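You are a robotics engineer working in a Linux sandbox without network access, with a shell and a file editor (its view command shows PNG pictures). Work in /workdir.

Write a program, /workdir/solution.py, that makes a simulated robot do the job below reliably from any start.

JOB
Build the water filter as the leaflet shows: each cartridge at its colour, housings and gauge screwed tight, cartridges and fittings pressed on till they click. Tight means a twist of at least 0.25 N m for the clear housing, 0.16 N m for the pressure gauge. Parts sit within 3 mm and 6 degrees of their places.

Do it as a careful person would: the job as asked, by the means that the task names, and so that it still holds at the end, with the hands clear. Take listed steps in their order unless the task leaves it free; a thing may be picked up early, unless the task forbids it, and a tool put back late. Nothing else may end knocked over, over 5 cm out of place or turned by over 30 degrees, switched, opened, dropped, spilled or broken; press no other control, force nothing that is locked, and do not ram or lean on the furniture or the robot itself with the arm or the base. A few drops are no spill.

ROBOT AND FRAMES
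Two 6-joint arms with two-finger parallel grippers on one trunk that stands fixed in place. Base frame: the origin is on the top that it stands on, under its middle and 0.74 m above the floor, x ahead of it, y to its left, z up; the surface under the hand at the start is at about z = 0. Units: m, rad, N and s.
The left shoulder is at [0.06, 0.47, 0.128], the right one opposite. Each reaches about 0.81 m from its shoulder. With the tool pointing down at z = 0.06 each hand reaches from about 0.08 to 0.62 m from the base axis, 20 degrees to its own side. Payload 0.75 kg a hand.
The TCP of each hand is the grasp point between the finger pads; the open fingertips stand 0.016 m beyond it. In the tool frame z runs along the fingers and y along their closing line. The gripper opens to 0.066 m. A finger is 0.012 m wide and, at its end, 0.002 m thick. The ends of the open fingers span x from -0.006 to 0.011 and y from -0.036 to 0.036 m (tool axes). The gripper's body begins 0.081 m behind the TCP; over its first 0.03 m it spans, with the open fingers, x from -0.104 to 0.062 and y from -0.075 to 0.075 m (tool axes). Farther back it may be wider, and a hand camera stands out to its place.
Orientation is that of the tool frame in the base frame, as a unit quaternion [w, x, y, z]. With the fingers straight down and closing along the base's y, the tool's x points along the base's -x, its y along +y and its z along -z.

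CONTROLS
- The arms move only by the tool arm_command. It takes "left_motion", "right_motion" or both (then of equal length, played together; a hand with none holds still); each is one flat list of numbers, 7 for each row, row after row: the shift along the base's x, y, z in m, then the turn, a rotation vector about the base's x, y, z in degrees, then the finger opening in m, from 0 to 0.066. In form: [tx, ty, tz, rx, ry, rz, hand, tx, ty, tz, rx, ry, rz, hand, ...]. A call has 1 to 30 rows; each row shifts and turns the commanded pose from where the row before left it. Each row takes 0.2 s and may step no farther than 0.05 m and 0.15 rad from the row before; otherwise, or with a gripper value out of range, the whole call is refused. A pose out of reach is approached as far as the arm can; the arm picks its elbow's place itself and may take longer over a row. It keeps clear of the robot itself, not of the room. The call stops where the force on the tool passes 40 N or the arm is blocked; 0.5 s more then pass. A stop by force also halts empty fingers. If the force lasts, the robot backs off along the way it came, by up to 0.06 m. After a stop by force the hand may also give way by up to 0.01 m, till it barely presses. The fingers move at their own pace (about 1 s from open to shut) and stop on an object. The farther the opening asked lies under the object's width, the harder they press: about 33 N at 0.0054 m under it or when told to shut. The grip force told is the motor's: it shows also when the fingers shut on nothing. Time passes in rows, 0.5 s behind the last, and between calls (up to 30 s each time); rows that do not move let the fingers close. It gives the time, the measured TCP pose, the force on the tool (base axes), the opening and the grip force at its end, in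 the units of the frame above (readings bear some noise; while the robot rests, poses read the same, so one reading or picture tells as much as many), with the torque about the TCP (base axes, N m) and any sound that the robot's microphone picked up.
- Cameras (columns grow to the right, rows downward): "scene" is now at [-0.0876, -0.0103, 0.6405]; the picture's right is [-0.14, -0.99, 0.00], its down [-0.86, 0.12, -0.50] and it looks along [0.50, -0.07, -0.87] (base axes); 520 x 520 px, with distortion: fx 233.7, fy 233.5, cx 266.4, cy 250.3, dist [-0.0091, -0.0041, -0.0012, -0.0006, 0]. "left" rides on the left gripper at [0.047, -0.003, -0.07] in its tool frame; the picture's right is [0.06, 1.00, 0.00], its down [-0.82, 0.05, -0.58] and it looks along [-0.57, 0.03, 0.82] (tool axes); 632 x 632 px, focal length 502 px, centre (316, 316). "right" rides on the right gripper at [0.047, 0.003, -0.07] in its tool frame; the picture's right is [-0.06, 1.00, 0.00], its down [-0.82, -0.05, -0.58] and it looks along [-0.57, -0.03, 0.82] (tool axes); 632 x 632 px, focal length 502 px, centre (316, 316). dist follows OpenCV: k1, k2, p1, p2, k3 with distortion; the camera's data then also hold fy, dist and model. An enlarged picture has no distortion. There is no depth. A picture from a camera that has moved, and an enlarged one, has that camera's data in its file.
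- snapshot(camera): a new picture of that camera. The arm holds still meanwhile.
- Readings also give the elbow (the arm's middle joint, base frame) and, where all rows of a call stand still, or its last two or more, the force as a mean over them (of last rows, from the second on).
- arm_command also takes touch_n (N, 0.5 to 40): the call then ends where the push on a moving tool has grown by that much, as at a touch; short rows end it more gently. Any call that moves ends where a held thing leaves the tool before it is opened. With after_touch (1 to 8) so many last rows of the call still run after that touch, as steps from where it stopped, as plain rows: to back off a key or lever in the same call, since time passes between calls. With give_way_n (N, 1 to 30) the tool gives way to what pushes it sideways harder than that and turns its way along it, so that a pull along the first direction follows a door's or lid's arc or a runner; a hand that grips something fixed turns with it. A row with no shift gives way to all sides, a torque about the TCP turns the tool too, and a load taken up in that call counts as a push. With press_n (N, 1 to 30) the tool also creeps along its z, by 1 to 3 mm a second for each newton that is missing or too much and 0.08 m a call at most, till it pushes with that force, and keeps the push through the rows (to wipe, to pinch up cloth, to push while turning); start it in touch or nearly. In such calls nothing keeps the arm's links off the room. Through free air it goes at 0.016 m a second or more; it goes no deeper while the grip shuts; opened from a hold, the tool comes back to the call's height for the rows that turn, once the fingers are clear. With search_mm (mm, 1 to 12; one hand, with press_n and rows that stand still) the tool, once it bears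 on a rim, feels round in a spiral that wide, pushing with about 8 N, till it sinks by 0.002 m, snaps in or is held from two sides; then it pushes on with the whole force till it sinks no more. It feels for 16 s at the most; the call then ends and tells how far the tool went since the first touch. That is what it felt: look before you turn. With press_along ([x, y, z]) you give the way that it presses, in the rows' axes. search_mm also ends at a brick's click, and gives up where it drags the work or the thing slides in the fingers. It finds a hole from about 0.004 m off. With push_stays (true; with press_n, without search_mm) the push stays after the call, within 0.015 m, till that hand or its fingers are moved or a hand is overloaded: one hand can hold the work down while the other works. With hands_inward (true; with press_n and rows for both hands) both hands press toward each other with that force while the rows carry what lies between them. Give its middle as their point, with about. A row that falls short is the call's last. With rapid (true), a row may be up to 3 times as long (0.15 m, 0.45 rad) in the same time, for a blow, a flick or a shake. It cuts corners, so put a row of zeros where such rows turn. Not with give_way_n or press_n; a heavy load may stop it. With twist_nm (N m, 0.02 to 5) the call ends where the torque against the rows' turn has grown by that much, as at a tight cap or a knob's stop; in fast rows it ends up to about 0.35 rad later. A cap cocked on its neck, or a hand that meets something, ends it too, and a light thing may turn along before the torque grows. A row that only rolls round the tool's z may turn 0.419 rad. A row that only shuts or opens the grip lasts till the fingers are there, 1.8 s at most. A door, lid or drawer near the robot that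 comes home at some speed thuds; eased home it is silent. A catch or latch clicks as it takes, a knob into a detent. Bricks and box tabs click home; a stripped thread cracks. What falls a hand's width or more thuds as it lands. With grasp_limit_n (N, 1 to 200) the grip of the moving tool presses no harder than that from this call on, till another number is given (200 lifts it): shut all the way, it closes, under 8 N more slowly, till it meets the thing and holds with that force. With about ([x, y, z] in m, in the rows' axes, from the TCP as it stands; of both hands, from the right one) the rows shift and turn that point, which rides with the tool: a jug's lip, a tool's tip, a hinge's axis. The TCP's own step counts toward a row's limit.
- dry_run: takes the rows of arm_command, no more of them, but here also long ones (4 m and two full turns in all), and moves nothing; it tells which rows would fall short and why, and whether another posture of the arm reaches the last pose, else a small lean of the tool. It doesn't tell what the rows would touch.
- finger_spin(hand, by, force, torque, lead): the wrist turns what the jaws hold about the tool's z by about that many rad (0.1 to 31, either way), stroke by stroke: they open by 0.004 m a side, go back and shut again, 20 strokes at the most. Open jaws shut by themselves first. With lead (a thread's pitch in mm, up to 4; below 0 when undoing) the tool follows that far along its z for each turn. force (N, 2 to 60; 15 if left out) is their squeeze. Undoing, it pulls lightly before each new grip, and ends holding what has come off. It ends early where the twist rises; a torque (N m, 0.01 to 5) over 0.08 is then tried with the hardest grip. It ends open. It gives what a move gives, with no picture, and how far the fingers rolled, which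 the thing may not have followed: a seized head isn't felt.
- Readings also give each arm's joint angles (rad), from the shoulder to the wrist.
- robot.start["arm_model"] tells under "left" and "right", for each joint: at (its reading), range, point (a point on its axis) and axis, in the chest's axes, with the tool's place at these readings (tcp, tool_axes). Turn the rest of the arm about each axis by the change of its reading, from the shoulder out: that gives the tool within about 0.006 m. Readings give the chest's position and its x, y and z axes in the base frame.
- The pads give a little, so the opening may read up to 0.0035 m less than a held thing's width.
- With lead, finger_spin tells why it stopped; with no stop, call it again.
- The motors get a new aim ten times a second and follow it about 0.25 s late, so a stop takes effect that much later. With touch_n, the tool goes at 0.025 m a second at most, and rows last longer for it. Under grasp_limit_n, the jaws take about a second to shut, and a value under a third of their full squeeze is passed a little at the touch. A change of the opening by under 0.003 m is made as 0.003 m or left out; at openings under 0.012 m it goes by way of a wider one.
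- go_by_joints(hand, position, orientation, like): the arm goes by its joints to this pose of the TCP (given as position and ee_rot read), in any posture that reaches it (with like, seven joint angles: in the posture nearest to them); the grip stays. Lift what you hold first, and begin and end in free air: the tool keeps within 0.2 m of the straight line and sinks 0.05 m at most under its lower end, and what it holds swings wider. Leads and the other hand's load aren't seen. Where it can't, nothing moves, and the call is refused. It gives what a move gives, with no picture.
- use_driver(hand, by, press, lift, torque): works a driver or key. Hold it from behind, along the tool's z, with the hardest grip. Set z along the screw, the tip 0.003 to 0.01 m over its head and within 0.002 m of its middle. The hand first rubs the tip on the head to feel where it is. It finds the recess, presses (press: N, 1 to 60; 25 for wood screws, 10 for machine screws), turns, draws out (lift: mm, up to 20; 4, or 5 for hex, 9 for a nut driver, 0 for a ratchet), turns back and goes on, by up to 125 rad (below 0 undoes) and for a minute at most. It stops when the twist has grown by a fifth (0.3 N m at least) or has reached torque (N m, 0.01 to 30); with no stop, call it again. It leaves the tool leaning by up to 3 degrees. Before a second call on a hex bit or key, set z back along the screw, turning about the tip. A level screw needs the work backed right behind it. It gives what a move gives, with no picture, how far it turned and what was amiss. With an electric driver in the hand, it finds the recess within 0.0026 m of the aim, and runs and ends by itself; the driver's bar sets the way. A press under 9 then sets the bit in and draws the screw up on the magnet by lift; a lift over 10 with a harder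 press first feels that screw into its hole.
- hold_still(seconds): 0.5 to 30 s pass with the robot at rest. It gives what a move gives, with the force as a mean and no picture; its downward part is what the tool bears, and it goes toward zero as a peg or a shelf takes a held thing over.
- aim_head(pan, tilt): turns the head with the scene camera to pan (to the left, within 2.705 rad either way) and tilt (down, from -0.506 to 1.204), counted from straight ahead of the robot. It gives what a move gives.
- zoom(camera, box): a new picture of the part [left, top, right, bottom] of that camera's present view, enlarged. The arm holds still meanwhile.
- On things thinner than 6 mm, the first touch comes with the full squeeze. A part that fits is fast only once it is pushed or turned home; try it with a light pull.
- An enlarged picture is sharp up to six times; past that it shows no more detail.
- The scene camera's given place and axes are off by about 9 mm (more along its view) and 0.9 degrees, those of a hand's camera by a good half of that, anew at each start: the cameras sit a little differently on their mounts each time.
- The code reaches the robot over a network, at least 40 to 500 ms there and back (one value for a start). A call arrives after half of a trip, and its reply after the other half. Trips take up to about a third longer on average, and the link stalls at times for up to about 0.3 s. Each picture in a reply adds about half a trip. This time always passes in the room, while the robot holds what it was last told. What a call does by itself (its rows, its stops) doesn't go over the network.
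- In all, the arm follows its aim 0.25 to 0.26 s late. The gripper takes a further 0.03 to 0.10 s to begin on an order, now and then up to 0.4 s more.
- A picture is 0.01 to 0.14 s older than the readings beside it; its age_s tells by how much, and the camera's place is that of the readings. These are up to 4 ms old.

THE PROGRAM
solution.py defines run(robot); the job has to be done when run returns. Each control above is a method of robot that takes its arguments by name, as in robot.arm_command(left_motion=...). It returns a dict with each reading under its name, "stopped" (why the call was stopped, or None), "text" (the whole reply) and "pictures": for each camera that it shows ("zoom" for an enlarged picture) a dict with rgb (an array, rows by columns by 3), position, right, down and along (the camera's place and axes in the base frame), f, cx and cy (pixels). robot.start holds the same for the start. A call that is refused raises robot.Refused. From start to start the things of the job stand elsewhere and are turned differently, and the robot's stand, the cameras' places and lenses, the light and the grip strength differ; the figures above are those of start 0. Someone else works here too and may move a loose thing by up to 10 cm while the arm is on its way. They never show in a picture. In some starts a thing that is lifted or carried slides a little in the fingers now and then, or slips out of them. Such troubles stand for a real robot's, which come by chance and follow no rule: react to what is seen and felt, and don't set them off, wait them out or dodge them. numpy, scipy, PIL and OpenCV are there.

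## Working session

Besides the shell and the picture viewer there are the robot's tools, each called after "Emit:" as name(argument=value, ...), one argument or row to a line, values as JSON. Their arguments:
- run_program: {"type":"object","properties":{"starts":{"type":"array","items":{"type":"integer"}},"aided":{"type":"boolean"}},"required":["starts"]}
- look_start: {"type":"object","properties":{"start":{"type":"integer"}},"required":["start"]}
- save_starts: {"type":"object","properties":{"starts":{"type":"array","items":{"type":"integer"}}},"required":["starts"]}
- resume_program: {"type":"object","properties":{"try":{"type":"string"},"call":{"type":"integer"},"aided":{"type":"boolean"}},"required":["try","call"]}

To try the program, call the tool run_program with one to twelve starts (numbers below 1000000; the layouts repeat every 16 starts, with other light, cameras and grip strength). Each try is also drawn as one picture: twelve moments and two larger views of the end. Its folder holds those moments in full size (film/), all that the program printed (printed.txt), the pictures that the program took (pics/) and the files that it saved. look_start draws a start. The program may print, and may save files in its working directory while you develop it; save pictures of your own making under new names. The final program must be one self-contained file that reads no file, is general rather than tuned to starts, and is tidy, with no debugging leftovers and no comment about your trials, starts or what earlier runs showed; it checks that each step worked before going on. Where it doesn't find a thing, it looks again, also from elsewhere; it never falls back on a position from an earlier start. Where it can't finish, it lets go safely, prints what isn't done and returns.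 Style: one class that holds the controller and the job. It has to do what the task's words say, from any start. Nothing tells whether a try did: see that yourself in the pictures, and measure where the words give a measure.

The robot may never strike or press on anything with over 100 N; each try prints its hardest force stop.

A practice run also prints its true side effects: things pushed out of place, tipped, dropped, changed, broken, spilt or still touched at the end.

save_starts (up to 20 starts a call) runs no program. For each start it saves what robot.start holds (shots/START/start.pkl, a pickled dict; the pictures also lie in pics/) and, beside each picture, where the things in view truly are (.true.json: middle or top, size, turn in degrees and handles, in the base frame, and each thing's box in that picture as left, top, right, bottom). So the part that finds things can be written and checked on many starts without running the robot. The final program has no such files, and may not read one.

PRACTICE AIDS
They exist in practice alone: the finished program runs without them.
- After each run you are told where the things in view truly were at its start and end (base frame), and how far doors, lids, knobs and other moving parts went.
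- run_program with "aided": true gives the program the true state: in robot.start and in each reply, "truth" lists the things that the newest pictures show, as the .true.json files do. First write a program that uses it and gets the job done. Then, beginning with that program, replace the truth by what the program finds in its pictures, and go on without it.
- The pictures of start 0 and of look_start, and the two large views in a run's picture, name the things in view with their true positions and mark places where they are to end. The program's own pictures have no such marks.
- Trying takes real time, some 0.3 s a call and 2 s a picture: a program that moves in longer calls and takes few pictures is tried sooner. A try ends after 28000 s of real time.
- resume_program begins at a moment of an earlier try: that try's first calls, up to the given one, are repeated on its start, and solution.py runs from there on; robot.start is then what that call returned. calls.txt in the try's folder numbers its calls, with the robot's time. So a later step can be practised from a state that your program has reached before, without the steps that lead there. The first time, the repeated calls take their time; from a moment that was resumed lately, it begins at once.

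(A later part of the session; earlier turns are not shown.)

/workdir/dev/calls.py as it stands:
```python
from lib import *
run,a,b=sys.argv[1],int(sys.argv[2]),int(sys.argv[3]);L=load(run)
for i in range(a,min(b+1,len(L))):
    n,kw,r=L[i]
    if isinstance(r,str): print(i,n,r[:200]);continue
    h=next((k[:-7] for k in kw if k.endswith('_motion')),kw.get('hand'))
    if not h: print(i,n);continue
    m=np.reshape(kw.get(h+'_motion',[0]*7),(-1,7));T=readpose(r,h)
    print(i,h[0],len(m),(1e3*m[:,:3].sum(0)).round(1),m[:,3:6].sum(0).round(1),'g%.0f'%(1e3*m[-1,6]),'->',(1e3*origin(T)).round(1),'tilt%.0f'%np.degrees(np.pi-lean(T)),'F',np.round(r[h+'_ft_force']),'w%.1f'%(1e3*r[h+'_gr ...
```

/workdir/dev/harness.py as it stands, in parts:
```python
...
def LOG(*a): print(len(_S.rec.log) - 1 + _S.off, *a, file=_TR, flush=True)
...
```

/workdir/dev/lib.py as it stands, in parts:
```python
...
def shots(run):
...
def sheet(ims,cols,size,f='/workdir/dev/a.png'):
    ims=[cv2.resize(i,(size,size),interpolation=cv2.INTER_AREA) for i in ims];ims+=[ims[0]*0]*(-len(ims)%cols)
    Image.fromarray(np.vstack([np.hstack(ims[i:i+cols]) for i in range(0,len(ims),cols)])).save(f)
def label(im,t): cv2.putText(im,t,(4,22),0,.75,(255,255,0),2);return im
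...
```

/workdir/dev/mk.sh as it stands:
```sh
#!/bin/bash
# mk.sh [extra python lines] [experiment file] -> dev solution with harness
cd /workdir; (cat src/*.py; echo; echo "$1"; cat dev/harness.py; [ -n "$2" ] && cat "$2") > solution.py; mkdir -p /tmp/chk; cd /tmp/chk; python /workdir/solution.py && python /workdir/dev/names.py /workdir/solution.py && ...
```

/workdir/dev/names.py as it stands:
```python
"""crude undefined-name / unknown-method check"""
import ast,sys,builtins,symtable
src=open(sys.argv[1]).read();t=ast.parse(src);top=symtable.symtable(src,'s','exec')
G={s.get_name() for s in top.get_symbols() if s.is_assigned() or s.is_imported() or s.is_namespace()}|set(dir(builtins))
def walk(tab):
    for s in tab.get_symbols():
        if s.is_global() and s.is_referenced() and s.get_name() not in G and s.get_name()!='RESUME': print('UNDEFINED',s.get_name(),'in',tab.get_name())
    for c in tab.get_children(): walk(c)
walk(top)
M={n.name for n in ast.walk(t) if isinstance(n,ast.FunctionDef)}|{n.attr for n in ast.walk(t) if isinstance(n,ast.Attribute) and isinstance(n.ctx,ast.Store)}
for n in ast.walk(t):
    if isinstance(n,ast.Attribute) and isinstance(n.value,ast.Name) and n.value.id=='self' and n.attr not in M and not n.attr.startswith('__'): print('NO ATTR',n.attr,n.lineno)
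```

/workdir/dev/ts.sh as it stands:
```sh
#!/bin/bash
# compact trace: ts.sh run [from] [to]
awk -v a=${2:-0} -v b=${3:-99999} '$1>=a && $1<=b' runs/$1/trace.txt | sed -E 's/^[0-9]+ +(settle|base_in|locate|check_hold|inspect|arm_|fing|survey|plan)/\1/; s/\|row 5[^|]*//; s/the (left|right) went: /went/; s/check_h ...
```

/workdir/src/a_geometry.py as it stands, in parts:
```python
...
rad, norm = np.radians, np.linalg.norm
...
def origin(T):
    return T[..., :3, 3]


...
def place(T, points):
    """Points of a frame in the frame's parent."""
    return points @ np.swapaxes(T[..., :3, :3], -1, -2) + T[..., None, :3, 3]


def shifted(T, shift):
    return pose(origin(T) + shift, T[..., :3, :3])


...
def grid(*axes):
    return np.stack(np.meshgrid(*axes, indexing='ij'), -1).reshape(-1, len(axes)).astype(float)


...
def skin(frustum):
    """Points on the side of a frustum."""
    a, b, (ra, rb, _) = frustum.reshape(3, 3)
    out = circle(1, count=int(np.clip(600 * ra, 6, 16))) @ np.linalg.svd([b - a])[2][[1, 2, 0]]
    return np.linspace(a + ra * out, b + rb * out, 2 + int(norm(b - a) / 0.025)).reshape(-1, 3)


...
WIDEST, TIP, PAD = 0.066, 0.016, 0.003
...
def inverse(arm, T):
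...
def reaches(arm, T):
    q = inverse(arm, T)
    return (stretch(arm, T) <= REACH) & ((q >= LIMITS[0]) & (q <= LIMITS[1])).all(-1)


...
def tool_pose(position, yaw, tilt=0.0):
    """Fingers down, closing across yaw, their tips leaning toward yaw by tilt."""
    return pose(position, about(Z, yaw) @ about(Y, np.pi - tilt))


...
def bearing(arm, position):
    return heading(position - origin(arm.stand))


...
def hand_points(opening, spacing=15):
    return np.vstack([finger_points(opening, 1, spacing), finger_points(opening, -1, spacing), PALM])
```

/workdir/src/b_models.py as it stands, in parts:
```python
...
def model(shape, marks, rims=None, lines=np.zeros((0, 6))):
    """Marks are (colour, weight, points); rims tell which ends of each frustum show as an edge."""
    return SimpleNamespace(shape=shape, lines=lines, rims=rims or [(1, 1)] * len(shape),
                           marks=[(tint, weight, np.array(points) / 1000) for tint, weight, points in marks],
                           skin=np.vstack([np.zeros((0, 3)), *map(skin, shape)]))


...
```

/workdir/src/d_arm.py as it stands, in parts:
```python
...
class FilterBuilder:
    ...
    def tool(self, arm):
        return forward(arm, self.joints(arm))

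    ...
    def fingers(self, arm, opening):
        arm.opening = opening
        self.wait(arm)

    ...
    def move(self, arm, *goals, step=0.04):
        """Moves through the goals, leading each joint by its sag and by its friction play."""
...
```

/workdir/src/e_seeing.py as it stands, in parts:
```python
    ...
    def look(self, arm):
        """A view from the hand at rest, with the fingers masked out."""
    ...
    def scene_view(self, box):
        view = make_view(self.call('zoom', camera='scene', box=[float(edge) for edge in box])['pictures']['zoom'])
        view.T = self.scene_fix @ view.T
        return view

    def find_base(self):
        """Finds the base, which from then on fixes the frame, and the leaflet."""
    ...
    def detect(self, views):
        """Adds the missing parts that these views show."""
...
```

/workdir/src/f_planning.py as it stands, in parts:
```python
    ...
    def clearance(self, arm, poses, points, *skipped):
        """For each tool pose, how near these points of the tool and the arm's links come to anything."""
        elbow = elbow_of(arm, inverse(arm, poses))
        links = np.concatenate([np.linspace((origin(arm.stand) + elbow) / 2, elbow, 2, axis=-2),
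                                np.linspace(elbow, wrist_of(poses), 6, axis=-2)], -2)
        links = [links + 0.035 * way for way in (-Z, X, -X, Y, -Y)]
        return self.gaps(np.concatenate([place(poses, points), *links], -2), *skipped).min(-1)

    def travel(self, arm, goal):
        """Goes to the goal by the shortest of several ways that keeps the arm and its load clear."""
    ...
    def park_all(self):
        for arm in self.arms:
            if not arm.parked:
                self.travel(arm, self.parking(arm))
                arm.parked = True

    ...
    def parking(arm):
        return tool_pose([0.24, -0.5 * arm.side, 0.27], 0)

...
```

```bash
cd /workdir && for s in 3 5; do echo "-- $s"; dev/ts.sh 032_start$s 0 150| cut -c1-400; done; echo -- 13; dev/ts.sh 032_start13 0 200 | cut -c1-600;  echo -- 6; dev/ts.sh 032_start6 0 470 | cut -c1-700; echo -- 9; dev/ts.sh 032_start9 0 470 | cut -c1-700
```

```text
-- 3
6 find_base q0.52 32 calibrate left [-0.3 0.4 1. 2. -1.6 -1.9] [-5.8 3.5 4.8] [1.4 4.1 5.3] q0.85 57 calibrate right [ 0.1 0.1 0.3 1.1 -1.7 -3. ] [-0.8 1.3 1.2] [6.1 -0.5 0.9] q0.72 
59 == gauge t106 plan left gauge at [0.287 0.33 ] tilt0 c0.0 72 SETBACK the gauge is not where it was 
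72 == gauge t131 
-- 5
6 find_base q0.57 29 calibrate left [-0.3 -0.6 -0.3 -3.4 1.2 -6.2] [2.4 12.1 2.9] [-15.3 -4.5 -4.5] q0.79 57 calibrate right [-0.1 -0.3 -0.2 0. 2.9 -1.2] [6.4 0.6 2.0] [6.6 15.5 -2.1] q0.64 
59 == gauge t113 plan left gauge at [0.43 0.41] tilt0 c0.0 72 SETBACK the gauge is not where it was 
72 == gauge t138 plan left gauge at [0.43 0.41] tilt0 c0.0 78 SETBACK the gauge is not where it was 
78 == gauge t146 plan left gauge at [0.43 0.41] tilt0 c0.0 84 SETBACK the gauge is not where it was 
84 == gauge t154 plan left gauge at [0.43 0.41] tilt0 c0.0 90 SETBACK the gauge is not where it was 
90 == gauge t162 plan left gauge at [0.43 0.41] tilt0 c0.0 96 SETBACK the gauge is not where it was 
96 == gauge t170 plan left gauge at [0.43 0.41] tilt0 c0.0 102 SETBACK the gauge is not where it was 
102 == gauge t178 plan left gauge at [0.43 0.41] tilt0 c0.0 108 SETBACK the gauge is not where it was 
108 == gauge t186 plan left gauge at [0.43 0.41] tilt0 c0.0 114 SETBACK the gauge is not where it was 
-- 13
6 find_base q0.81 17 calibrate left [-0.3 -0.5 -0.6 2.7 -1.7 0.3] [-1.6 1.9 -3.2] [-10.5 5.9 -5.7] q0.70 45 calibrate right [-0.2 -0. 0.2 1.6 -2.5 -3.2] [2.6 -2.4 -3.4] [-3.8 5.1 0.7] q0.71 
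47 == gauge t90 plan left gauge at [0.482 0.352] tilt0 c0.0 loc [-4.1 3.7 0.6] L0/0 q0.82 s[0.4 0.3 0.4] hold [-1.9 -1.5 0.7] L2/1 w0.0383 q0.66 B[-1.8 -0.4 -0.3] q0.75 s[-0.1 -0.2 -0.6] hold [-1.7 -1.2 0.1] L1/0 w0.0385 q0.81 B[-1.1 -0.9 -0.3] q0.78 inspect rel[0.0 -0.1 5.2] [0.0 -0.0 0.2] L0/0 q0.62 
86 == gauge t158 loc [-1.6 -0.7 -0.1] L0/0 q0.66 s[-0.6 -0.3 -0.3] rolled: 18.326 rolled: 0.14|TIGHT B[-1.5 -0.4 -0.9] q0.83 inspect rel[-0.0 -0.0 0.8] [-0.1 -0.0 0.8] L0/0 q0.64 
99 == knob t262 plan right knob at [ 0.4 -0.435] tilt0 c0.0 loc [-0.3 -0.1 0.1] L0/0 q0.43 s[0.1 0.2 -0.3] hold [2.0 0.9 -2.1] L2/0 w0.0326 q0.33 B[-0.2 -1.0 0.6] q0.73 s[0.1 -0.5 -1.0] hold [1.9 0.3 -2.2] L0/2 w0.0326 q0.31 hold [1.4 1.1 -1.9] L0/2 w0.0326 q0.32 B[-0.2 -1.2 0.7] q0.72 s[0.2 -0.4 -0.2] hold [1.4 0.3 -2.4] L0/2 w0.0326 q0.33 hold [2.0 0.6 -2.1] L0/2 w0.0326 q0.31 B[-0.2 -0.9 0.4] q0.72 s[-0.2 0.5 0.9] went[0.0016, 0.0009, -0.0128]|row 12 (right hand): it sank and bears again, or is held from two sides; the commanded pose is hold [1.3 0.2 -1.9] L0/1 w0.0326 q0.36 snap B[-0.1 -0.
151 == wheel t342 plan left wheel at [0.215 0.323] tilt8 c0.3 loc [-4.0 0.9 2.4] L0/0 q0.82 s[-0.0 1.1 -0.6] 161 SETBACK the wheel is not in the fingers 
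164 == wheel t363 plan left wheel at [0.235 0.342] tilt8 c0.3 loc [-4.8 1.5 2.1] L0/0 q0.81 s[-0.3 0.3 -0.3] row 1 (left hand): the held thing left the tool; the commanded pose is now the measured one 174 SETBACK the wheel is not in the fingers 
177 == wheel t382 plan left wheel at [0.247 0.36 ] tilt8 c0.3 loc [-4.6 2.3 2.2] L0/0 q0.80 s[-0.8 1.1 -1.1] row 1 (left hand): the held thing left the tool; the commanded pose is now the measured one 187 SETBACK the wheel is not in the fingers 
190 == wheel t401 plan left wheel at [0.255 0.372] tilt8 c0.3 loc [-5.1 1.5 2.3] L0/0 q0.79 s[-0.3 -0.4 0.0] 200 SETBACK the wheel is not in the fingers 
-- 6
6 find_base q0.71 29 calibrate left [ 0.2 -0.4 0.9 -0.7 -2.8 -2.7] [2.9 -0.1 -5.3] [-5.2 -6.3 1.5] q0.84 51 calibrate right [-0.1 -0.1 0.9 -1. -2. -2.1] [3.3 3.3 1.6] [-12.1 -4.8 1.6] q0.69 
53 == gauge t102 plan left gauge at [0.315 0.335] tilt0 c0.0 loc [-0.5 0.4 1.1] L0/0 q0.90 s[0.1 -0.3 0.3] hold [1.3 0.4 0.7] L1/0 w0.0388 q0.85 B[0.6 1.2 0.6] q0.80 s[-0.3 0.8 -0.5] hold [0.6 0.4 -0.2] L1/2 w0.0388 q0.88 hold [0.9 -0.4 -0.0] L0/2 w0.0388 q0.85 B[0.7 1.0 0.4] q0.80 s[-0.1 -0.7 -0.7] hold [0.9 0.3 0.1] L1/0 w0.0388 q0.87 B[0.5 0.5 0.4] q0.80 inspect rel[0.1 -0.3 4.7] [0.1 -0.2 -0.3] L0/0 q0.62 
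100 == gauge t175 loc [0.6 0.3 0.2] L0/0 q0.73 s[0.1 -0.5 -0.8] rolled: 18.326 rolled: 0.314|TIGHT B[0.5 0.6 0.4] q0.79 inspect rel[0.1 -0.1 0.5] [0.0 -0.1 0.5] L0/0 q0.74 
115 == knob t280 plan right knob at [ 0.202 -0.47 ] tilt0 c0.0 loc [-1.7 -0.4 0.1] L0/0 q0.46 s[0.2 -0.2 0.1] thud|row 10 (right hand): the held thing left the tool; the commanded pose is now the measured one 129 SETBACK the right arm stopped: stopped in row 10 (right hand): the held thing left the tool; the commanded pose is now the measured one 
132 == knob t306 plan right knob at [ 0.248 -0.28 ] tilt8 c0.4 loc [-0.6 -0.4 -0.1] L0/0 q0.36 s[0.5 -0.0 -0.5] hold [0.7 0.9 -2.4] L13/0 w0.0324 q0.33 B[-0.5 -1.5 0.8] q0.84 s[-0.2 -0.3 0.4] hold [-0.2 0.3 -3.3] L1/14 w0.0324 q0.33 hold [0.4 -0.7 -2.5] L1/13 w0.0324 q0.33 B[-0.6 -1.1 0.6] q0.87 s[-0.0 0.0 1.0] hold [0.1 0.2 -2.6] L0/12 w0.0324 q0.33 hold [0.6 -0.3 -2.7] L0/12 w0.0324 q0.34 B[-0.3 -0.9 0.7] q0.86 s[-0.7 -0.6 -0.8] went[-0.0015, -0.0031, -0.0073]|row 12 (right hand): it sank and bears again, or is held from two sides; the commanded pose is hold [0.3 -0.8 -3.6] L0/1 w0.0324 q0.35 snap B[-0.1 -0.5 0.3] q0.87 inspect rel[0.2 -0.1 -0.1] [0.2 -0.1 -0.6] L0/0 q0.48 
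186 == wheel t395 plan left wheel at [0.185 0.417] tilt8 c0.4 loc [0.1 -0.2 0.8] L0/0 q0.90 s[0.3 -0.1 0.4] hold [1.1 0.7 1.4] L1/1 w0.0289 q0.88 B[1.3 0.7 0.7] q0.85 s[0.2 0.6 -0.2] hold [1.3 0.5 1.4] L1/1 w0.0289 q0.87 snap B[1.1 0.7 0.5] q0.83 inspect rel[-0.1 -0.1 1.7] [-0.1 -0.1 1.2] L0/0 q0.92 
216 == elbow t439 plan left elbow at [0.084 0.209] tilt0 c0.6 loc [0.1 1.3 0.3] L0/0 dyaw-0.3 q0.77 s[-0.0 0.2 0.4] hold [0.6 2.4 1.0] L0/1 dyaw-0.7 w0.0236 q0.56 B[0.5 4.1 0.9] q0.56 s[-0.2 0.1 0.0] hold [0.7 2.7 0.6] L1/1 dyaw-0.6 w0.0236 q0.57 hold [0.6 2.5 1.2] L0/0 dyaw-0.6 w0.0236 q0.56 B[0.7 2.4 1.0] q0.79 s[-0.2 0.6 0.2] hold [0.8 2.4 0.6] L6/6 dyaw-0.2 w0.0234 q0.56 hold [1.1 1.8 0.6] L1/0 dyaw-0.2 w0.0234 q0.55 B[1.1 2.0 0.8] q0.80 s[0.3 0.7 0.3] went[-0.0023, 0.0027, -0.0131]|row 12 (left hand): it sank and bears again, or is held from two sides; the commanded pose is n hold [1.6 5.7 -2.3] L9/4 dyaw-0.1 w0.0229 q0.50 snap pop B[0.6 2.1 0.6] q0.92 inspect rel[0.1 0.1 1.8] [0.4 3.6 
278 == ring t544 plan left ring at [0.43 0.007] tilt0 c3.3 loc [-0.1 0.4 1.3] L0/0 q0.87 s[0.1 -0.5 1.1] hold [0.4 0.7 1.7] L2/2 w0.0056 q0.94 B[0.5 0.5 0.8] q0.62 s[0.3 -0.3 0.3] s[0.5 -0.3 1.4] B[0.4 0.3 0.3] q0.81 inspect rel[-0.4 0.1 0.2] [1.1 4.2 0.5] L0/0 q0.81 
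304 == ring t586 plan right ring at [ 0.392 -0.133] tilt0 c3.1 loc [-0.1 -0.5 0.5] L0/0 q0.87 s[0.4 0.9 0.1] hold [0.4 -0.5 0.6] L1/0 w0.0059 q0.84 B[-0.0 -0.4 -0.2] q0.78 s[-0.1 -0.8 -0.3] s[0.3 -0.3 1.1] B[-0.3 -0.5 -0.1] q0.86 inspect rel[-0.0 -0.1 0.1] [-0.0 -0.5 0.4] L0/0 q0.86 
332 == ring t627 plan right ring at [ 0.41 -0.063] tilt0 c3.1 loc [-0.5 -0.6 0.7] L0/0 q0.85 s[0.8 -0.3 0.6] hold [-0.2 -0.5 0.5] L2/1 w0.0061 q0.90 B[-0.5 -0.6 0.3] q0.67 s[-0.5 -0.5 -1.0] s[0.2 0.7 0.6] B[-0.3 -0.7 0.1] q0.85 inspect rel[0.2 0.0 12.8] [0.7 -0.6 1.0] L15/16 q0.85 
358 == ring t666 s[0.2 -0.4 -0.2] s[0.5 -1.0 -0.3] B[-0.8 -0.8 0.1] q0.86 inspect rel[0.1 -0.1 0.2] [0.2 -0.5 0.5] L0/0 q0.86 
370 == white cartridge t690 plan left white cartridge at [0.298 0.258] tilt0 c0.0 loc [0.5 1.2 1.5] L0/0 q0.76 s[-0.5 -0.5 -0.3] hold [1.3 0.2 0.6] L0/0 w0.0346 q0.60 B[0.8 0.2 0.5] q0.94 s[-0.1 -0.0 0.2] hold [-0.1 2.5 1.8] L1/1 w0.0346 q0.55 hold [0.2 1.9 2.5] L0/2 w0.0346 q0.61 B[0.6 0.2 0.8] q0.94 s[-0.0 0.6 -0.1] hold [0.6 1.9 2.4] L1/2 w0.0346 q0.55 B[0.6 0.0 0.4] q0.80 inspect rel[0.3 0.3 5.8] [0.1 -0.1 0.8] L0/0 q0.64 
415 == white cartridge t753 s[-0.1 0.3 0.8] snap B[0.6 -0.1 0.3] q0.89 inspect rel[-0.0 0.4 1.5] [-0.2 0.1 1.5] L0/0 q0.68 
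427 == black cartridge t776 plan left black cartridge at [0.088 0.328] tilt0 c0.0 loc [0.6 0.3 0.1] L0/0 q0.78 left hand out of reach, approached as far as the arm can: row 4 (row 4: the arm would meet the 434 SETBACK the left arm stopped: out of reach 
434 == black cartridge t788 plan left black cartridge at [0.089 0.329] tilt0 c0.1 loc [0.8 0.7 0.1] L0/0 q0.79 left hand out of reach, approached as far as the arm can: row 4 (row 4: the arm would meet the 442 SETBACK the left arm stopped: out of reach 
442 == black cartridge t800 plan left black cartridge at [0.089 0.33 ] tilt0 c0.1 loc [0.5 0.5 0.1] L0/0 q0.79 left hand out of reach, approached as far as the arm can: row 4 (row 4: the arm would meet the 450 SETBACK the left arm stopped: out of reach 
450 == black cartridge t812 plan left black cartridge at [0.089 0.329] tilt0 c0.1 loc [0.8 0.5 -0.2] L0/0 q0.78 left hand out of reach, approached as far as the arm can: row 4 (row 4: the arm would meet the 458 SETBACK the left arm stopped: out of reach 
458 == black cartridge t824 plan left black cartridge at [0.089 0.329] tilt0 c0.1 loc [0.7 0.5 0.3] L0/0 q0.77 left hand out of reach, approached as far as the arm can: row 4 (row 4: the arm would meet the 466 SETBACK the left arm stopped: out of reach 
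466 == black cartridge t836 plan left black cartridge at [0.089 0.329] tilt0 c0.1 
-- 9
6 find_base q0.74 20 calibrate left [-0.6 0.7 -1. 6.4 0.4 0.3] [-2.3 5.8 -4.6] [-21.1 -12.8 -3.9] q0.67 48 calibrate right [ 0.2 -0.6 1. -2.3 -0.4 1. ] [-4.2 -4.3 3.3] [-10.5 -12.7 3.1] q0.63 
50 == gauge t94 plan left gauge at [0.333 0.315] tilt0 c0.0 loc [-1.9 0.7 2.4] L0/0 q0.81 s[0.1 -0.6 0.4] hold [0.7 -0.2 0.2] L0/1 w0.0385 q0.87 B[0.7 -0.2 -0.3] q0.82 s[-0.4 -0.6 -0.6] hold [0.6 -0.2 0.0] L1/0 w0.0385 q0.86 B[0.8 0.3 -0.1] q0.79 inspect rel[0.0 -0.2 4.9] [0.0 -0.2 -0.1] L0/0 q0.82 
83 == gauge t152 loc [0.2 -0.2 -0.0] L0/0 q0.80 s[-0.1 -0.3 0.3] rolled: 15.184 rolled: 3.508|TIGHT B[0.5 0.2 -0.3] q0.81 inspect rel[0.0 -0.0 0.6] [-0.0 -0.0 0.6] L0/0 q0.81 
96 == knob t263 plan right knob at [ 0.207 -0.066] tilt0 c0.0 loc [-0.1 -1.9 -0.4] L0/0 q0.43 s[-1.1 -1.0 -0.4] row 5 (right hand): the held thing left the tool; the commanded pose is now the measured one 109 SETBACK the right arm stopped: stopped in row 5 (right hand): the held thing left the tool; the commanded pose is now the measured one 
112 == knob t290 plan right knob at [ 0.207 -0.065] tilt0 c0.0 loc [-0.3 -2.0 0.1] L0/0 q0.44 s[-0.4 -0.4 0.4] hold [0.1 0.3 -5.0] L0/1 w0.0324 q0.37 hold [0.0 0.3 -4.6] L0/1 w0.0324 q0.38 B[-1.6 -1.8 0.5] q0.85 s[0.2 0.3 0.2] hold [0.6 -0.1 -5.4] L0/0 w0.0324 q0.34 snap B[-1.1 -1.0 0.3] q0.84 inspect rel[0.1 0.1 0.8] [0.1 0.1 0.3] L0/0 q0.36 
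150 == wheel t345 plan right wheel at [0.232 0.035] tilt0 c0.0 loc [-0.4 -0.3 0.9] L0/0 q0.86 s[-0.0 0.4 1.1] hold [-0.2 -1.4 -0.2] L0/0 w0.0290 q0.88 B[-0.4 -0.8 0.7] q0.87 s[0.2 0.2 -1.1] hold [-0.5 -1.3 0.8] L1/1 w0.0290 q0.85 snap B[-0.3 -0.7 0.8] q0.83 inspect rel[0.0 -0.1 1.0] [0.0 -0.1 0.5] L0/0 q0.91 
183 == elbow t394 plan left elbow at [0.158 0.31 ] tilt0 c0.6 loc [-1.2 -2.6 2.9] L0/0 dyaw0.6 q0.70 s[0.0 -0.8 0.0] hold [-2.3 -3.9 -0.5] L1/1 dyaw0.5 w0.0238 q0.51 B[-3.1 -3.5 0.5] q0.69 s[-0.2 0.1 -0.7] hold [-2.5 -3.4 0.2] L1/2 dyaw0.3 w0.0238 q0.56 snap B[-2.9 -3.2 -0.0] q0.77 inspect rel[-0.2 0.0 0.6] [-3.1 -4.3 0.4] L0/0 dyaw-0.2 yaw-0.2 q0.63 
213 == ring t446 plan right ring at [ 0.477 -0.13 ] tilt8 c3.4 loc [-0.5 -0.3 0.5] L0/0 q0.81 s[-0.4 0.1 0.2] hold [0.3 0.3 1.3] L1/1 w0.0060 q0.93 B[0.2 0.9 0.5] q0.82 s[-0.1 -0.3 0.5] s[0.4 0.4 2.2] B[0.1 0.4 0.4] q0.84 inspect rel[0.2 -0.2 13.2] [-0.2 0.6 0.4] L17/17 q0.84 
241 == ring t490 s[-1.1 0.5 0.9] s[0.6 0.7 -0.4] B[-1.5 1.9 -0.6] q0.86 inspect rel[-0.2 -0.2 0.0] [0.9 0.7 0.3] L0/0 q0.86 
252 == ring t513 plan right ring at [ 0.475 -0.058] tilt8 c3.4 loc [-0.1 0.0 0.7] L0/0 q0.81 s[-0.3 0.8 1.1] hold [-0.3 -0.6 1.0] L0/0 w0.0056 q0.90 B[-0.0 0.2 -0.2] q0.85 s[0.7 0.6 0.2] s[-0.8 -0.0 1.5] B[-0.2 -0.1 -0.2] q0.82 inspect rel[0.2 -0.5 13.8] [-0.2 0.1 1.0] L16/16 q0.82 
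278 == ring t553 s[0.2 -0.2 -0.1] s[0.4 -0.8 -0.1] B[0.4 -0.1 -0.0] q0.89 inspect rel[0.0 -0.1 -0.0] [0.2 0.8 0.3] L0/0 q0.89 
291 == ring t578 plan right ring at [0.475 0.013] tilt16 c4.9 loc [-0.4 0.6 0.5] L0/0 q0.88 s[0.0 1.0 0.4] hold [0.7 -0.9 0.0] L1/1 w0.0058 q0.95 B[0.1 -0.2 0.0] q0.85 s[-0.4 -0.3 -0.2] s[0.8 1.0 2.3] B[-0.0 0.1 -0.3] q0.87 inspect rel[0.1 -0.1 13.2] [-0.3 -0.5 0.5] L12/16 q0.87 
318 == ring t625 s[-0.4 -0.3 0.1] s[0.7 1.7 12.4] B[-0.9 -0.8 0.0] q0.77 inspect rel[0.3 -0.4 12.4] [0.3 0.3 0.6] L16/17 q0.77 
330 == ring t648 s[0.6 -0.9 -0.6] s[-0.9 2.1 13.5] B[-0.4 -0.7 -0.5] q0.81 inspect rel[0.1 -0.3 0.3] [0.3 0.6 0.6] L0/0 q0.81 
341 == white cartridge t670 plan left white cartridge at [0.328 0.178] tilt8 c0.3 loc [-2.3 0.8 2.1] L0/0 q0.73 s[1.1 0.3 -0.3] hold [0.7 1.9 -0.2] L0/0 w0.0345 q0.74 B[0.5 2.0 -1.1] q0.91 s[-0.3 -0.1 1.8] hold [0.1 2.0 -0.3] L1/1 w0.0345 q0.74 hold [0.4 1.5 -0.6] L0/0 w0.0345 q0.74 B[0.5 1.8 -1.2] q0.89 s[0.5 -0.7 -0.3] hold [0.5 1.8 -0.6] L0/1 w0.0345 q0.70 hold [0.4 1.6 -1.5] L1/1 w0.0345 q0.72 B[0.5 1.9 -1.5] q0.91 s[-0.0 -0.6 -0.0] went[0.0016, -0.0018, -0.0083]|row 12 (left hand): it sank and bears again, or is held from two sides; the commanded pose is n hold [-0.8 3.6 0.4] L0/3 w0.0345 q0.70 B[0.3 2.2 -1.2] q0.80 inspect rel[-0.5 0.8 8.1] [-0.4 1.6 1.1] L0/0 q0.67 
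400 == white cartridge t759 s[0.5 0.5 0.7] snap B[-0.1 2.1 -1.1] q0.85 inspect rel[-0.4 0.8 2.3] [-0.3 1.6 2.3] L0/0 q0.67 
413 == black cartridge t786 plan right black cartridge at [0.109 0.025] tilt0 c0.0 loc [0.5 -0.5 0.7] L0/0 q0.78 s[0.4 -0.8 0.4] hold [-0.0 0.3 0.2] L0/0 w0.0345 q0.76 B[0.3 0.6 0.5] q0.89 s[-0.7 -0.0 0.4] hold [0.3 -0.2 -0.2] L1/1 w0.0345 q0.78 snap B[0.8 0.5 0.8] q0.72 inspect rel[0.6 0.6 0.0] [0.8 0.5 0.0] L0/1 q0.68 
445 == green cartridge t836 plan left green cartridge at [0.402 0.275] tilt0 c3.0 relay loc [-2.2 1.9 1.8] L0/0 q0.71 s[-0.3 0.0 0.3] hold [0.8 -2.4 -0.1] L0/1 w0.0345 q0.88 s[-1.5 0.1 -0.4] 
466 == green cartridge t880 plan right green cartridge at [ 0.179 -0.04 ] tilt0 c0.0 
```

```bash
cd /workdir/dev && cat > t39.py <<'E'
from lib import *
ims=[]
def tr(run,name,a,b):
    for s in shots(run):
        if a<=s.i<=b: print(run,s.i,s.h,[(t['centre'],t['tilt'],t['yaw']) for t in s.truth if t['name']==name])
tr('032_start3','pressure gauge',59,80);tr('031_start3','pressure gauge',59,80);tr('032_start9','swan neck spout',780,835);tr('032_start6','inlet elbow',255,280);tr('032_start9','clear housing',505,575)
for run,idx in(('032_start3',[72]),('032_start9',[803,810,820]),('032_start13',[157])):
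    S=shots(run)
    for i in idx:
        s=min(S,key=lambda s:abs(s.i-i));ims.append(label(s.pic['rgb'].copy(),f'{run} {s.i}'))
s=[s for s in shots('032_start9') if 510<s.i<530][0];ims.append(label(s.pic['rgb'].copy(),f'{s.i}'))
sheet(ims,3,500)
E
python t39.py | cut -c1-220; cd ..; python dev/calls.py 032_start6 264 276;  python dev/calls.py 032_start9 803 809
```

```text
032_start3 60 scene [([0.283, 0.326, 0.017], 0, 55.0)]
032_start3 61 scene [([0.283, 0.326, 0.017], 0, 55.0)]
032_start3 64 left [([0.283, 0.326, 0.017], 0, 55.0)]
032_start3 68 right [([0.283, 0.326, 0.017], 0, 55.0)]
032_start3 72 left [([0.344, 0.364, 0.02], 90, 121.0)]
032_start3 74 scene [([0.344, 0.364, 0.02], 90, 121.0)]
032_start3 75 scene [([0.344, 0.364, 0.02], 90, 121.0)]
032_start3 78 right [([0.344, 0.364, 0.02], 90, 121.0)]
031_start3 60 scene [([0.283, 0.326, 0.017], 0, 55.0)]
031_start3 61 scene [([0.283, 0.326, 0.017], 0, 55.0)]
031_start3 64 left [([0.283, 0.326, 0.017], 0, 55.0)]
031_start3 68 right [([0.283, 0.326, 0.017], 0, 55.0)]
031_start3 72 left [([0.322, 0.375, 0.017], 0, 53.0)]
031_start3 74 scene [([0.322, 0.375, 0.017], 0, 53.0)]
031_start3 75 scene [([0.322, 0.375, 0.017], 0, 53.0)]
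031_start3 78 left [([0.322, 0.375, 0.017], 0, 53.0)]
032_start9 780 right [([0.632, -0.164, 0.07], 0, -23.0)]
032_start9 782 scene [([0.632, -0.164, 0.07], 0, -23.0)]
032_start9 783 scene [([0.632, -0.164, 0.07], 0, -23.0)]
032_start9 787 right [([0.632, -0.164, 0.07], 0, -23.0)]
032_start9 803 right [([0.172, -0.327, 0.083], 2, -135.0)]
032_start9 810 scene [([0.165, -0.348, 0.063], 20, -136.0)]
032_start9 811 scene [([0.165, -0.348, 0.063], 20, -136.0)]
032_start9 814 right [([0.165, -0.348, 0.063], 20, -136.0)]
032_start9 818 right [([0.165, -0.348, 0.063], 20, -136.0)]
032_start9 822 right [([0.165, -0.348, 0.063], 20, -136.0)]
032_start9 826 right [([0.165, -0.348, 0.063], 20, -137.0)]
032_start9 830 left [([0.165, -0.348, 0.063], 20, -137.0)]
032_start9 834 left [([0.165, -0.348, 0.063], 20, -137.0)]
032_start6 258 left [([0.3, 0.164, 0.064], 6, -87.0)]
032_start6 262 left [([0.301, 0.167, 0.081], 0, -90.0)]
032_start6 271 left [([0.299, 0.165, 0.053], 4, -86.0)]
032_start6 278 left [([0.299, 0.166, 0.052], 0, -83.0)]
032_start6 280 scene [([0.299, 0.166, 0.052], 0, -83.0)]
032_start9 513 right [([0.114, -0.312, 0.064], 0, 28.0), ([0.381, -0.051, 0.207], 4, 160.0), ([0.397, -0.314, 0.064], 0, 159.0)]
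032_start9 516 right [([0.114, -0.312, 0.064], 0, 28.0), ([0.379, -0.053, 0.206], 3, 160.0), ([0.397, -0.314, 0.064], 0, 159.0)]
032_start9 519 right [([0.114, -0.312, 0.064], 0, 28.0), ([0.376, -0.052, 0.204], 3, 159.0), ([0.397, -0.314, 0.064], 0, 159.0)]
032_start9 534 right [([0.114, -0.312, 0.064], 0, 28.0), ([0.385, -0.05, 0.111], 0, 160.0), ([0.397, -0.314, 0.064], 0, 159.0)]
032_start9 540 right [([0.114, -0.312, 0.064], 0, 28.0), ([0.38, -0.056, 0.191], 1, 160.0), ([0.397, -0.314, 0.064], 0, 159.0)]
032_start9 556 right [([0.114, -0.312, 0.064], 0, 28.0), ([0.384, -0.056, 0.116], 2, 161.0), ([0.397, -0.314, 0.064], 0, 159.0)]
032_start9 562 right [([0.114, -0.312, 0.064], 0, 28.0), ([0.379, -0.063, 0.2], 5, 161.0), ([0.397, -0.314, 0.064], 0, 159.0)]
032_start9 565 right [([0.114, -0.312, 0.064], 0, 28.0), ([0.375, -0.068, 0.196], 11, 160.0), ([0.397, -0.314, 0.064], 0, 159.0)]
264 l 4 [-1.1 -0.7 -5.1] [-0.8 -0.2  0.4] g0 -> [301.3 164.2  69.5] tilt5 F [-0.  1.  2.] w23.4  
265 l 3 [ 0.6  2.4 -0.2] [ 0.7 -0.2 -0.4] g0 -> [301.  166.2  67.7] tilt5 F [ 0. -0.  0.] w23.4  
266 l 4 [ 2.9 -2.7  3.8] [-0.3 -0.5 -0.1] g0 -> [301.6 167.3  67.6] tilt4 F [-1.  3. -2.] w23.4  
267 l 3 [-0.  -2.   1.6] [-0.4  0.2  0.2] g0 -> [302.4 166.3  69.7] tilt4 F [-2.  2. -1.] w23.4  
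268 l 12 [0. 0. 0.] [0 0 0] g0 -> [302.3 165.4  54.5] tilt5 F [-1.  2.  2.] w22.9 {'press_n': 5, 'press_along': [0, 0, -1], 'search_mm': 3} stopped in row 12 (left hand): it sank and bears again, or is held fro
269 l 5 [0. 0. 0.] [0 0 0] g0 -> [302.3 165.4  54.6] tilt5 F [-1.  2.  3.] w22.9 {'press_n': 1, 'press_along': [0, 0, -1]} 
270 l 2 [0. 0. 0.] [0 0 0] g0 -> [302.3 165.4  54.7] tilt5 F [-0.  1.  2.] w22.9  
271 snapshot
272 l 12 [0. 0. 0.] [0 0 0] g0 -> [302.3 164.6  51.6] tilt6 F [-9. 12. 25.] w22.6 {'press_n': 25, 'press_along': [0, 0, -1]} 
273 l 5 [0. 0. 0.] [0 0 0] g0 -> [301.8 164.7  53.2] tilt6 F [-1.  1. -1.] w22.6 {'press_n': 1, 'press_along': [0, 0, -1]} 
274 l 1 [0. 0. 0.] [0. 0. 0.] g49 -> [301.8 164.7  53.2] tilt5 F [-1.  2. -0.] w48.6  
275 l 6 [ 1.4  0.5 20.7] [-0.7 -0.4  0. ] g49 -> [301.  166.9  64.3] tilt5 F [ 0.  1. -2.] w48.6  
276 l 4 [-0.3  4.2 42.8] [-1.  -0.1 -0.3] g49 -> [301.1 170.5 107.7] tilt6 F [ 0. -1. -3.] w48.6  
803 snapshot
804 r 5 [  2.8   4.9 -12.4] [-1.7  0.6  0.3] g0 -> [ 187.4 -301.5   69.3] tilt17 F [-3. -4.  5.] w7.9  
805 r 4 [ 0.7  2.5 -3.7] [ 1.2 -0.5 -0. ] g0 -> [ 189.2 -297.9   68.5] tilt16 F [-3. -3. 18.] w7.9  
806 r 1 [0. 0. 0.] [0. 0. 0.] g32 -> [ 190.7 -295.3   66.8] tilt15 F [ 0. -0.  1.] w31.9  
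807 r 6 [ 2.7  7.8 21. ] [ 1.3 -0.7  0.2] g32 -> [ 191.3 -291.3   82. ] tilt15 F [-1. -2. -2.] w31.9  
808 r 6 [ 6.4 28.7 96.8] [-1.8  1.4  0.8] g32 -> [ 198.8 -260.9  181.2] tilt16 F [-2. -3. -2.] w31.9  
809 r 12 [  57.8 -223.3   94.2] [ 10.4 -13.4 -75.1] g32 -> [ 257.4 -480.8  273.3] tilt2 F [-1. -1. -2.] w31.9  
```

View /workdir/dev/a.png

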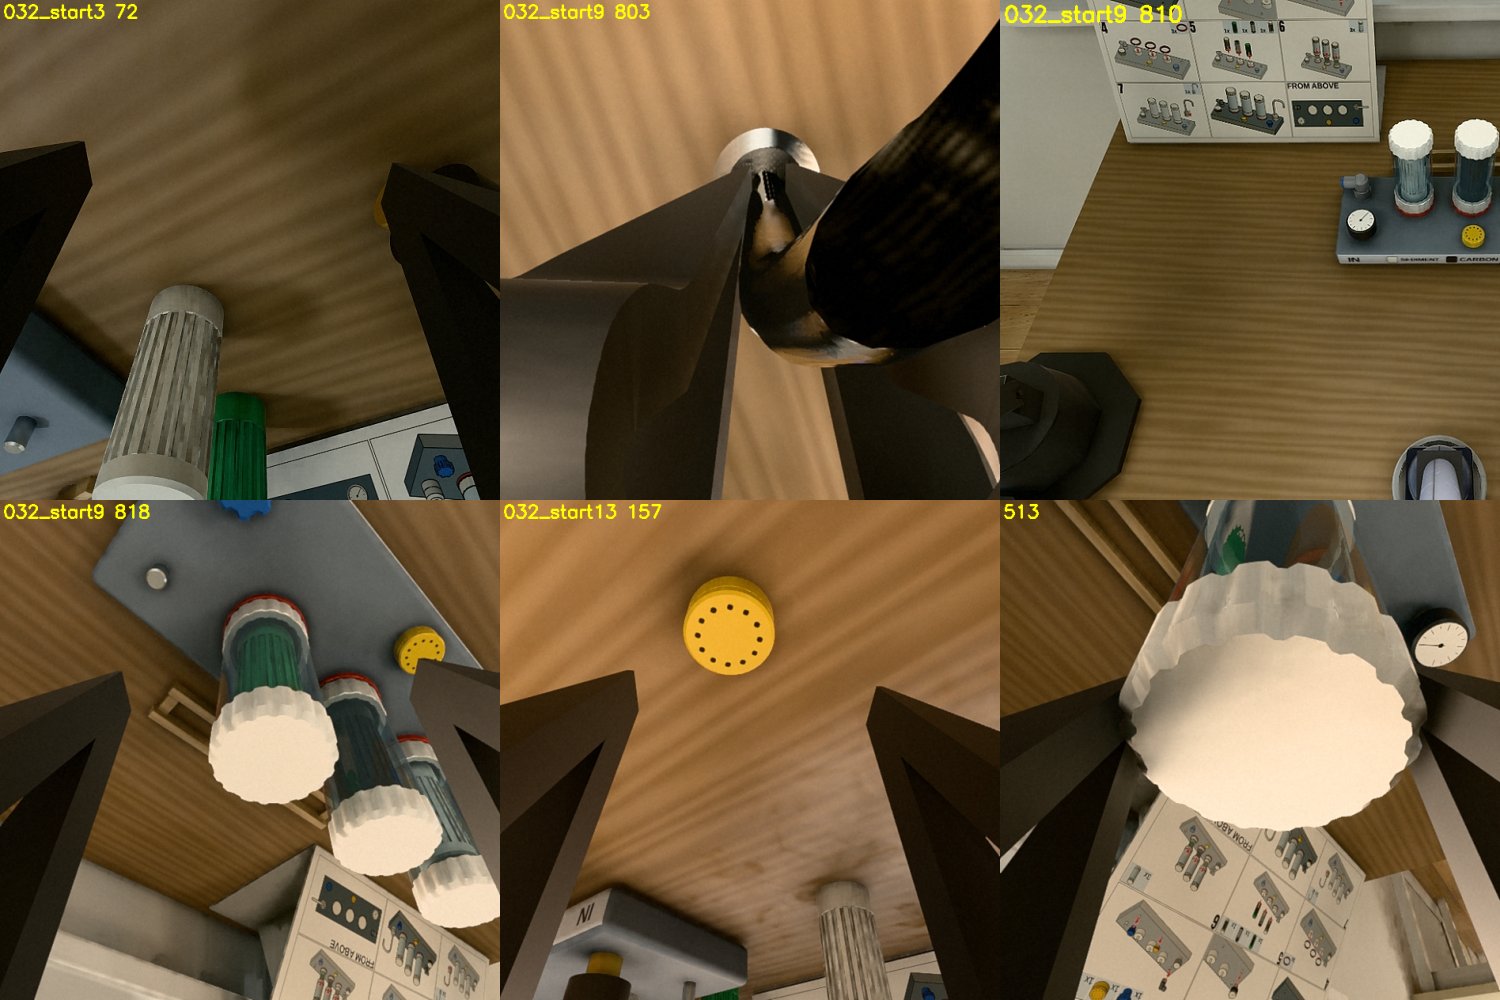

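```bash
cd /workdir && cat > dev/x3.py <<'E'
def eyeing(arm, target, yaw, tilt, height):
    T = tool_pose(target, bearing(arm, target) + yaw, tilt)
    eye, along = place(T, np.array([0.047, 0, -0.07]))[..., 0, :], T[..., :3, :3] @ [-0.57, 0, 0.82]
    return shifted(T, target - eye - along * ((2 * target[..., 2] - eye[..., 2] - height) / along[..., 2])[..., None])
def build(self):
    for arm in self.arms:
        self.move(arm, shifted(self.tool(arm), max(0.26 - self.tool(arm)[2, 3], 0) * Z), self.parking(arm))
        arm.parked = True
    self.find_base()
    self.detect([self.scene_view(box) for box in self.tiles])
    for arm in self.arms:
        offset, yaw, tilt, height = grid([0, 0.07, 0.14], rad(np.arange(-120, 121, 30)), rad([-20, 0, 15]), [0.18, 0.22, 0.26]).T
        poses = eyeing(arm, origin(self.base) + 0.04 * Z - np.outer(offset, Y) * arm.side, yaw, tilt, height)
        ok = reaches(arm, poses) & (norm(poses[:, :2, 3], axis=1) > 0.17) & (self.clearance(arm, poses, hand_points(WIDEST)) > 0.028)
        order = np.argsort(abs(yaw) + abs(tilt) + offset - height); poses = poses[order][ok[order]]
        q = inverse(arm, poses) * [3, 3, 3, 1.5, 1.5, 0.7]; picked = [0]
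        while len(picked) < 14: picked.append(int(norm(q[:, None] - q[picked], axis=2).min(1).argmax()))
        LOG(arm.hand, len(poses), np.degrees(inverse(arm, poses[picked])).round(0).tolist())
        picked = [0] + sorted(picked[1:], key=lambda i: q[i, 5])
        for i in picked:
            try:
                self.travel(arm, poses[i]); self.look(arm); LOG('base')
            except Setback as e: LOG('SETBACK', e)
        for p in [p for p in self.parts if p.kind in ('gauge', 'wheel', 'ring', 'green cartridge', 'black cartridge', 'housing', 'elbow')]:
            T = eyeing(arm, origin(p.T) + 0.02 * Z, 0., 0., np.array(0.12 + p.model.skin[:, 2].max()))
            if reaches(arm, T) and norm(T[:2, 3]) > .17 and norm(T[:2, 3] - arm.stand[:2, 3]) > .2 and self.clearance(arm, T, hand_points(WIDEST)) > 0.028:
                try: self.travel(arm, T); self.look(arm); LOG('part', p.kind)
                except Setback as e: LOG('SETBACK', e)
        self.travel(arm, tool_pose([0.2, -0.22 * arm.side, 0.2], 0.9 * arm.side, -0.2))
        for w in (WIDEST, 0.03, 0): self.fingers(arm, w); self.look(arm); LOG('fingers', w)
        self.fingers(arm, WIDEST)
        self.park_all()
FilterBuilder.build = build
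E
dev/mk.sh "" dev/x3.py
```

```text
1511 /workdir/solution.py
```

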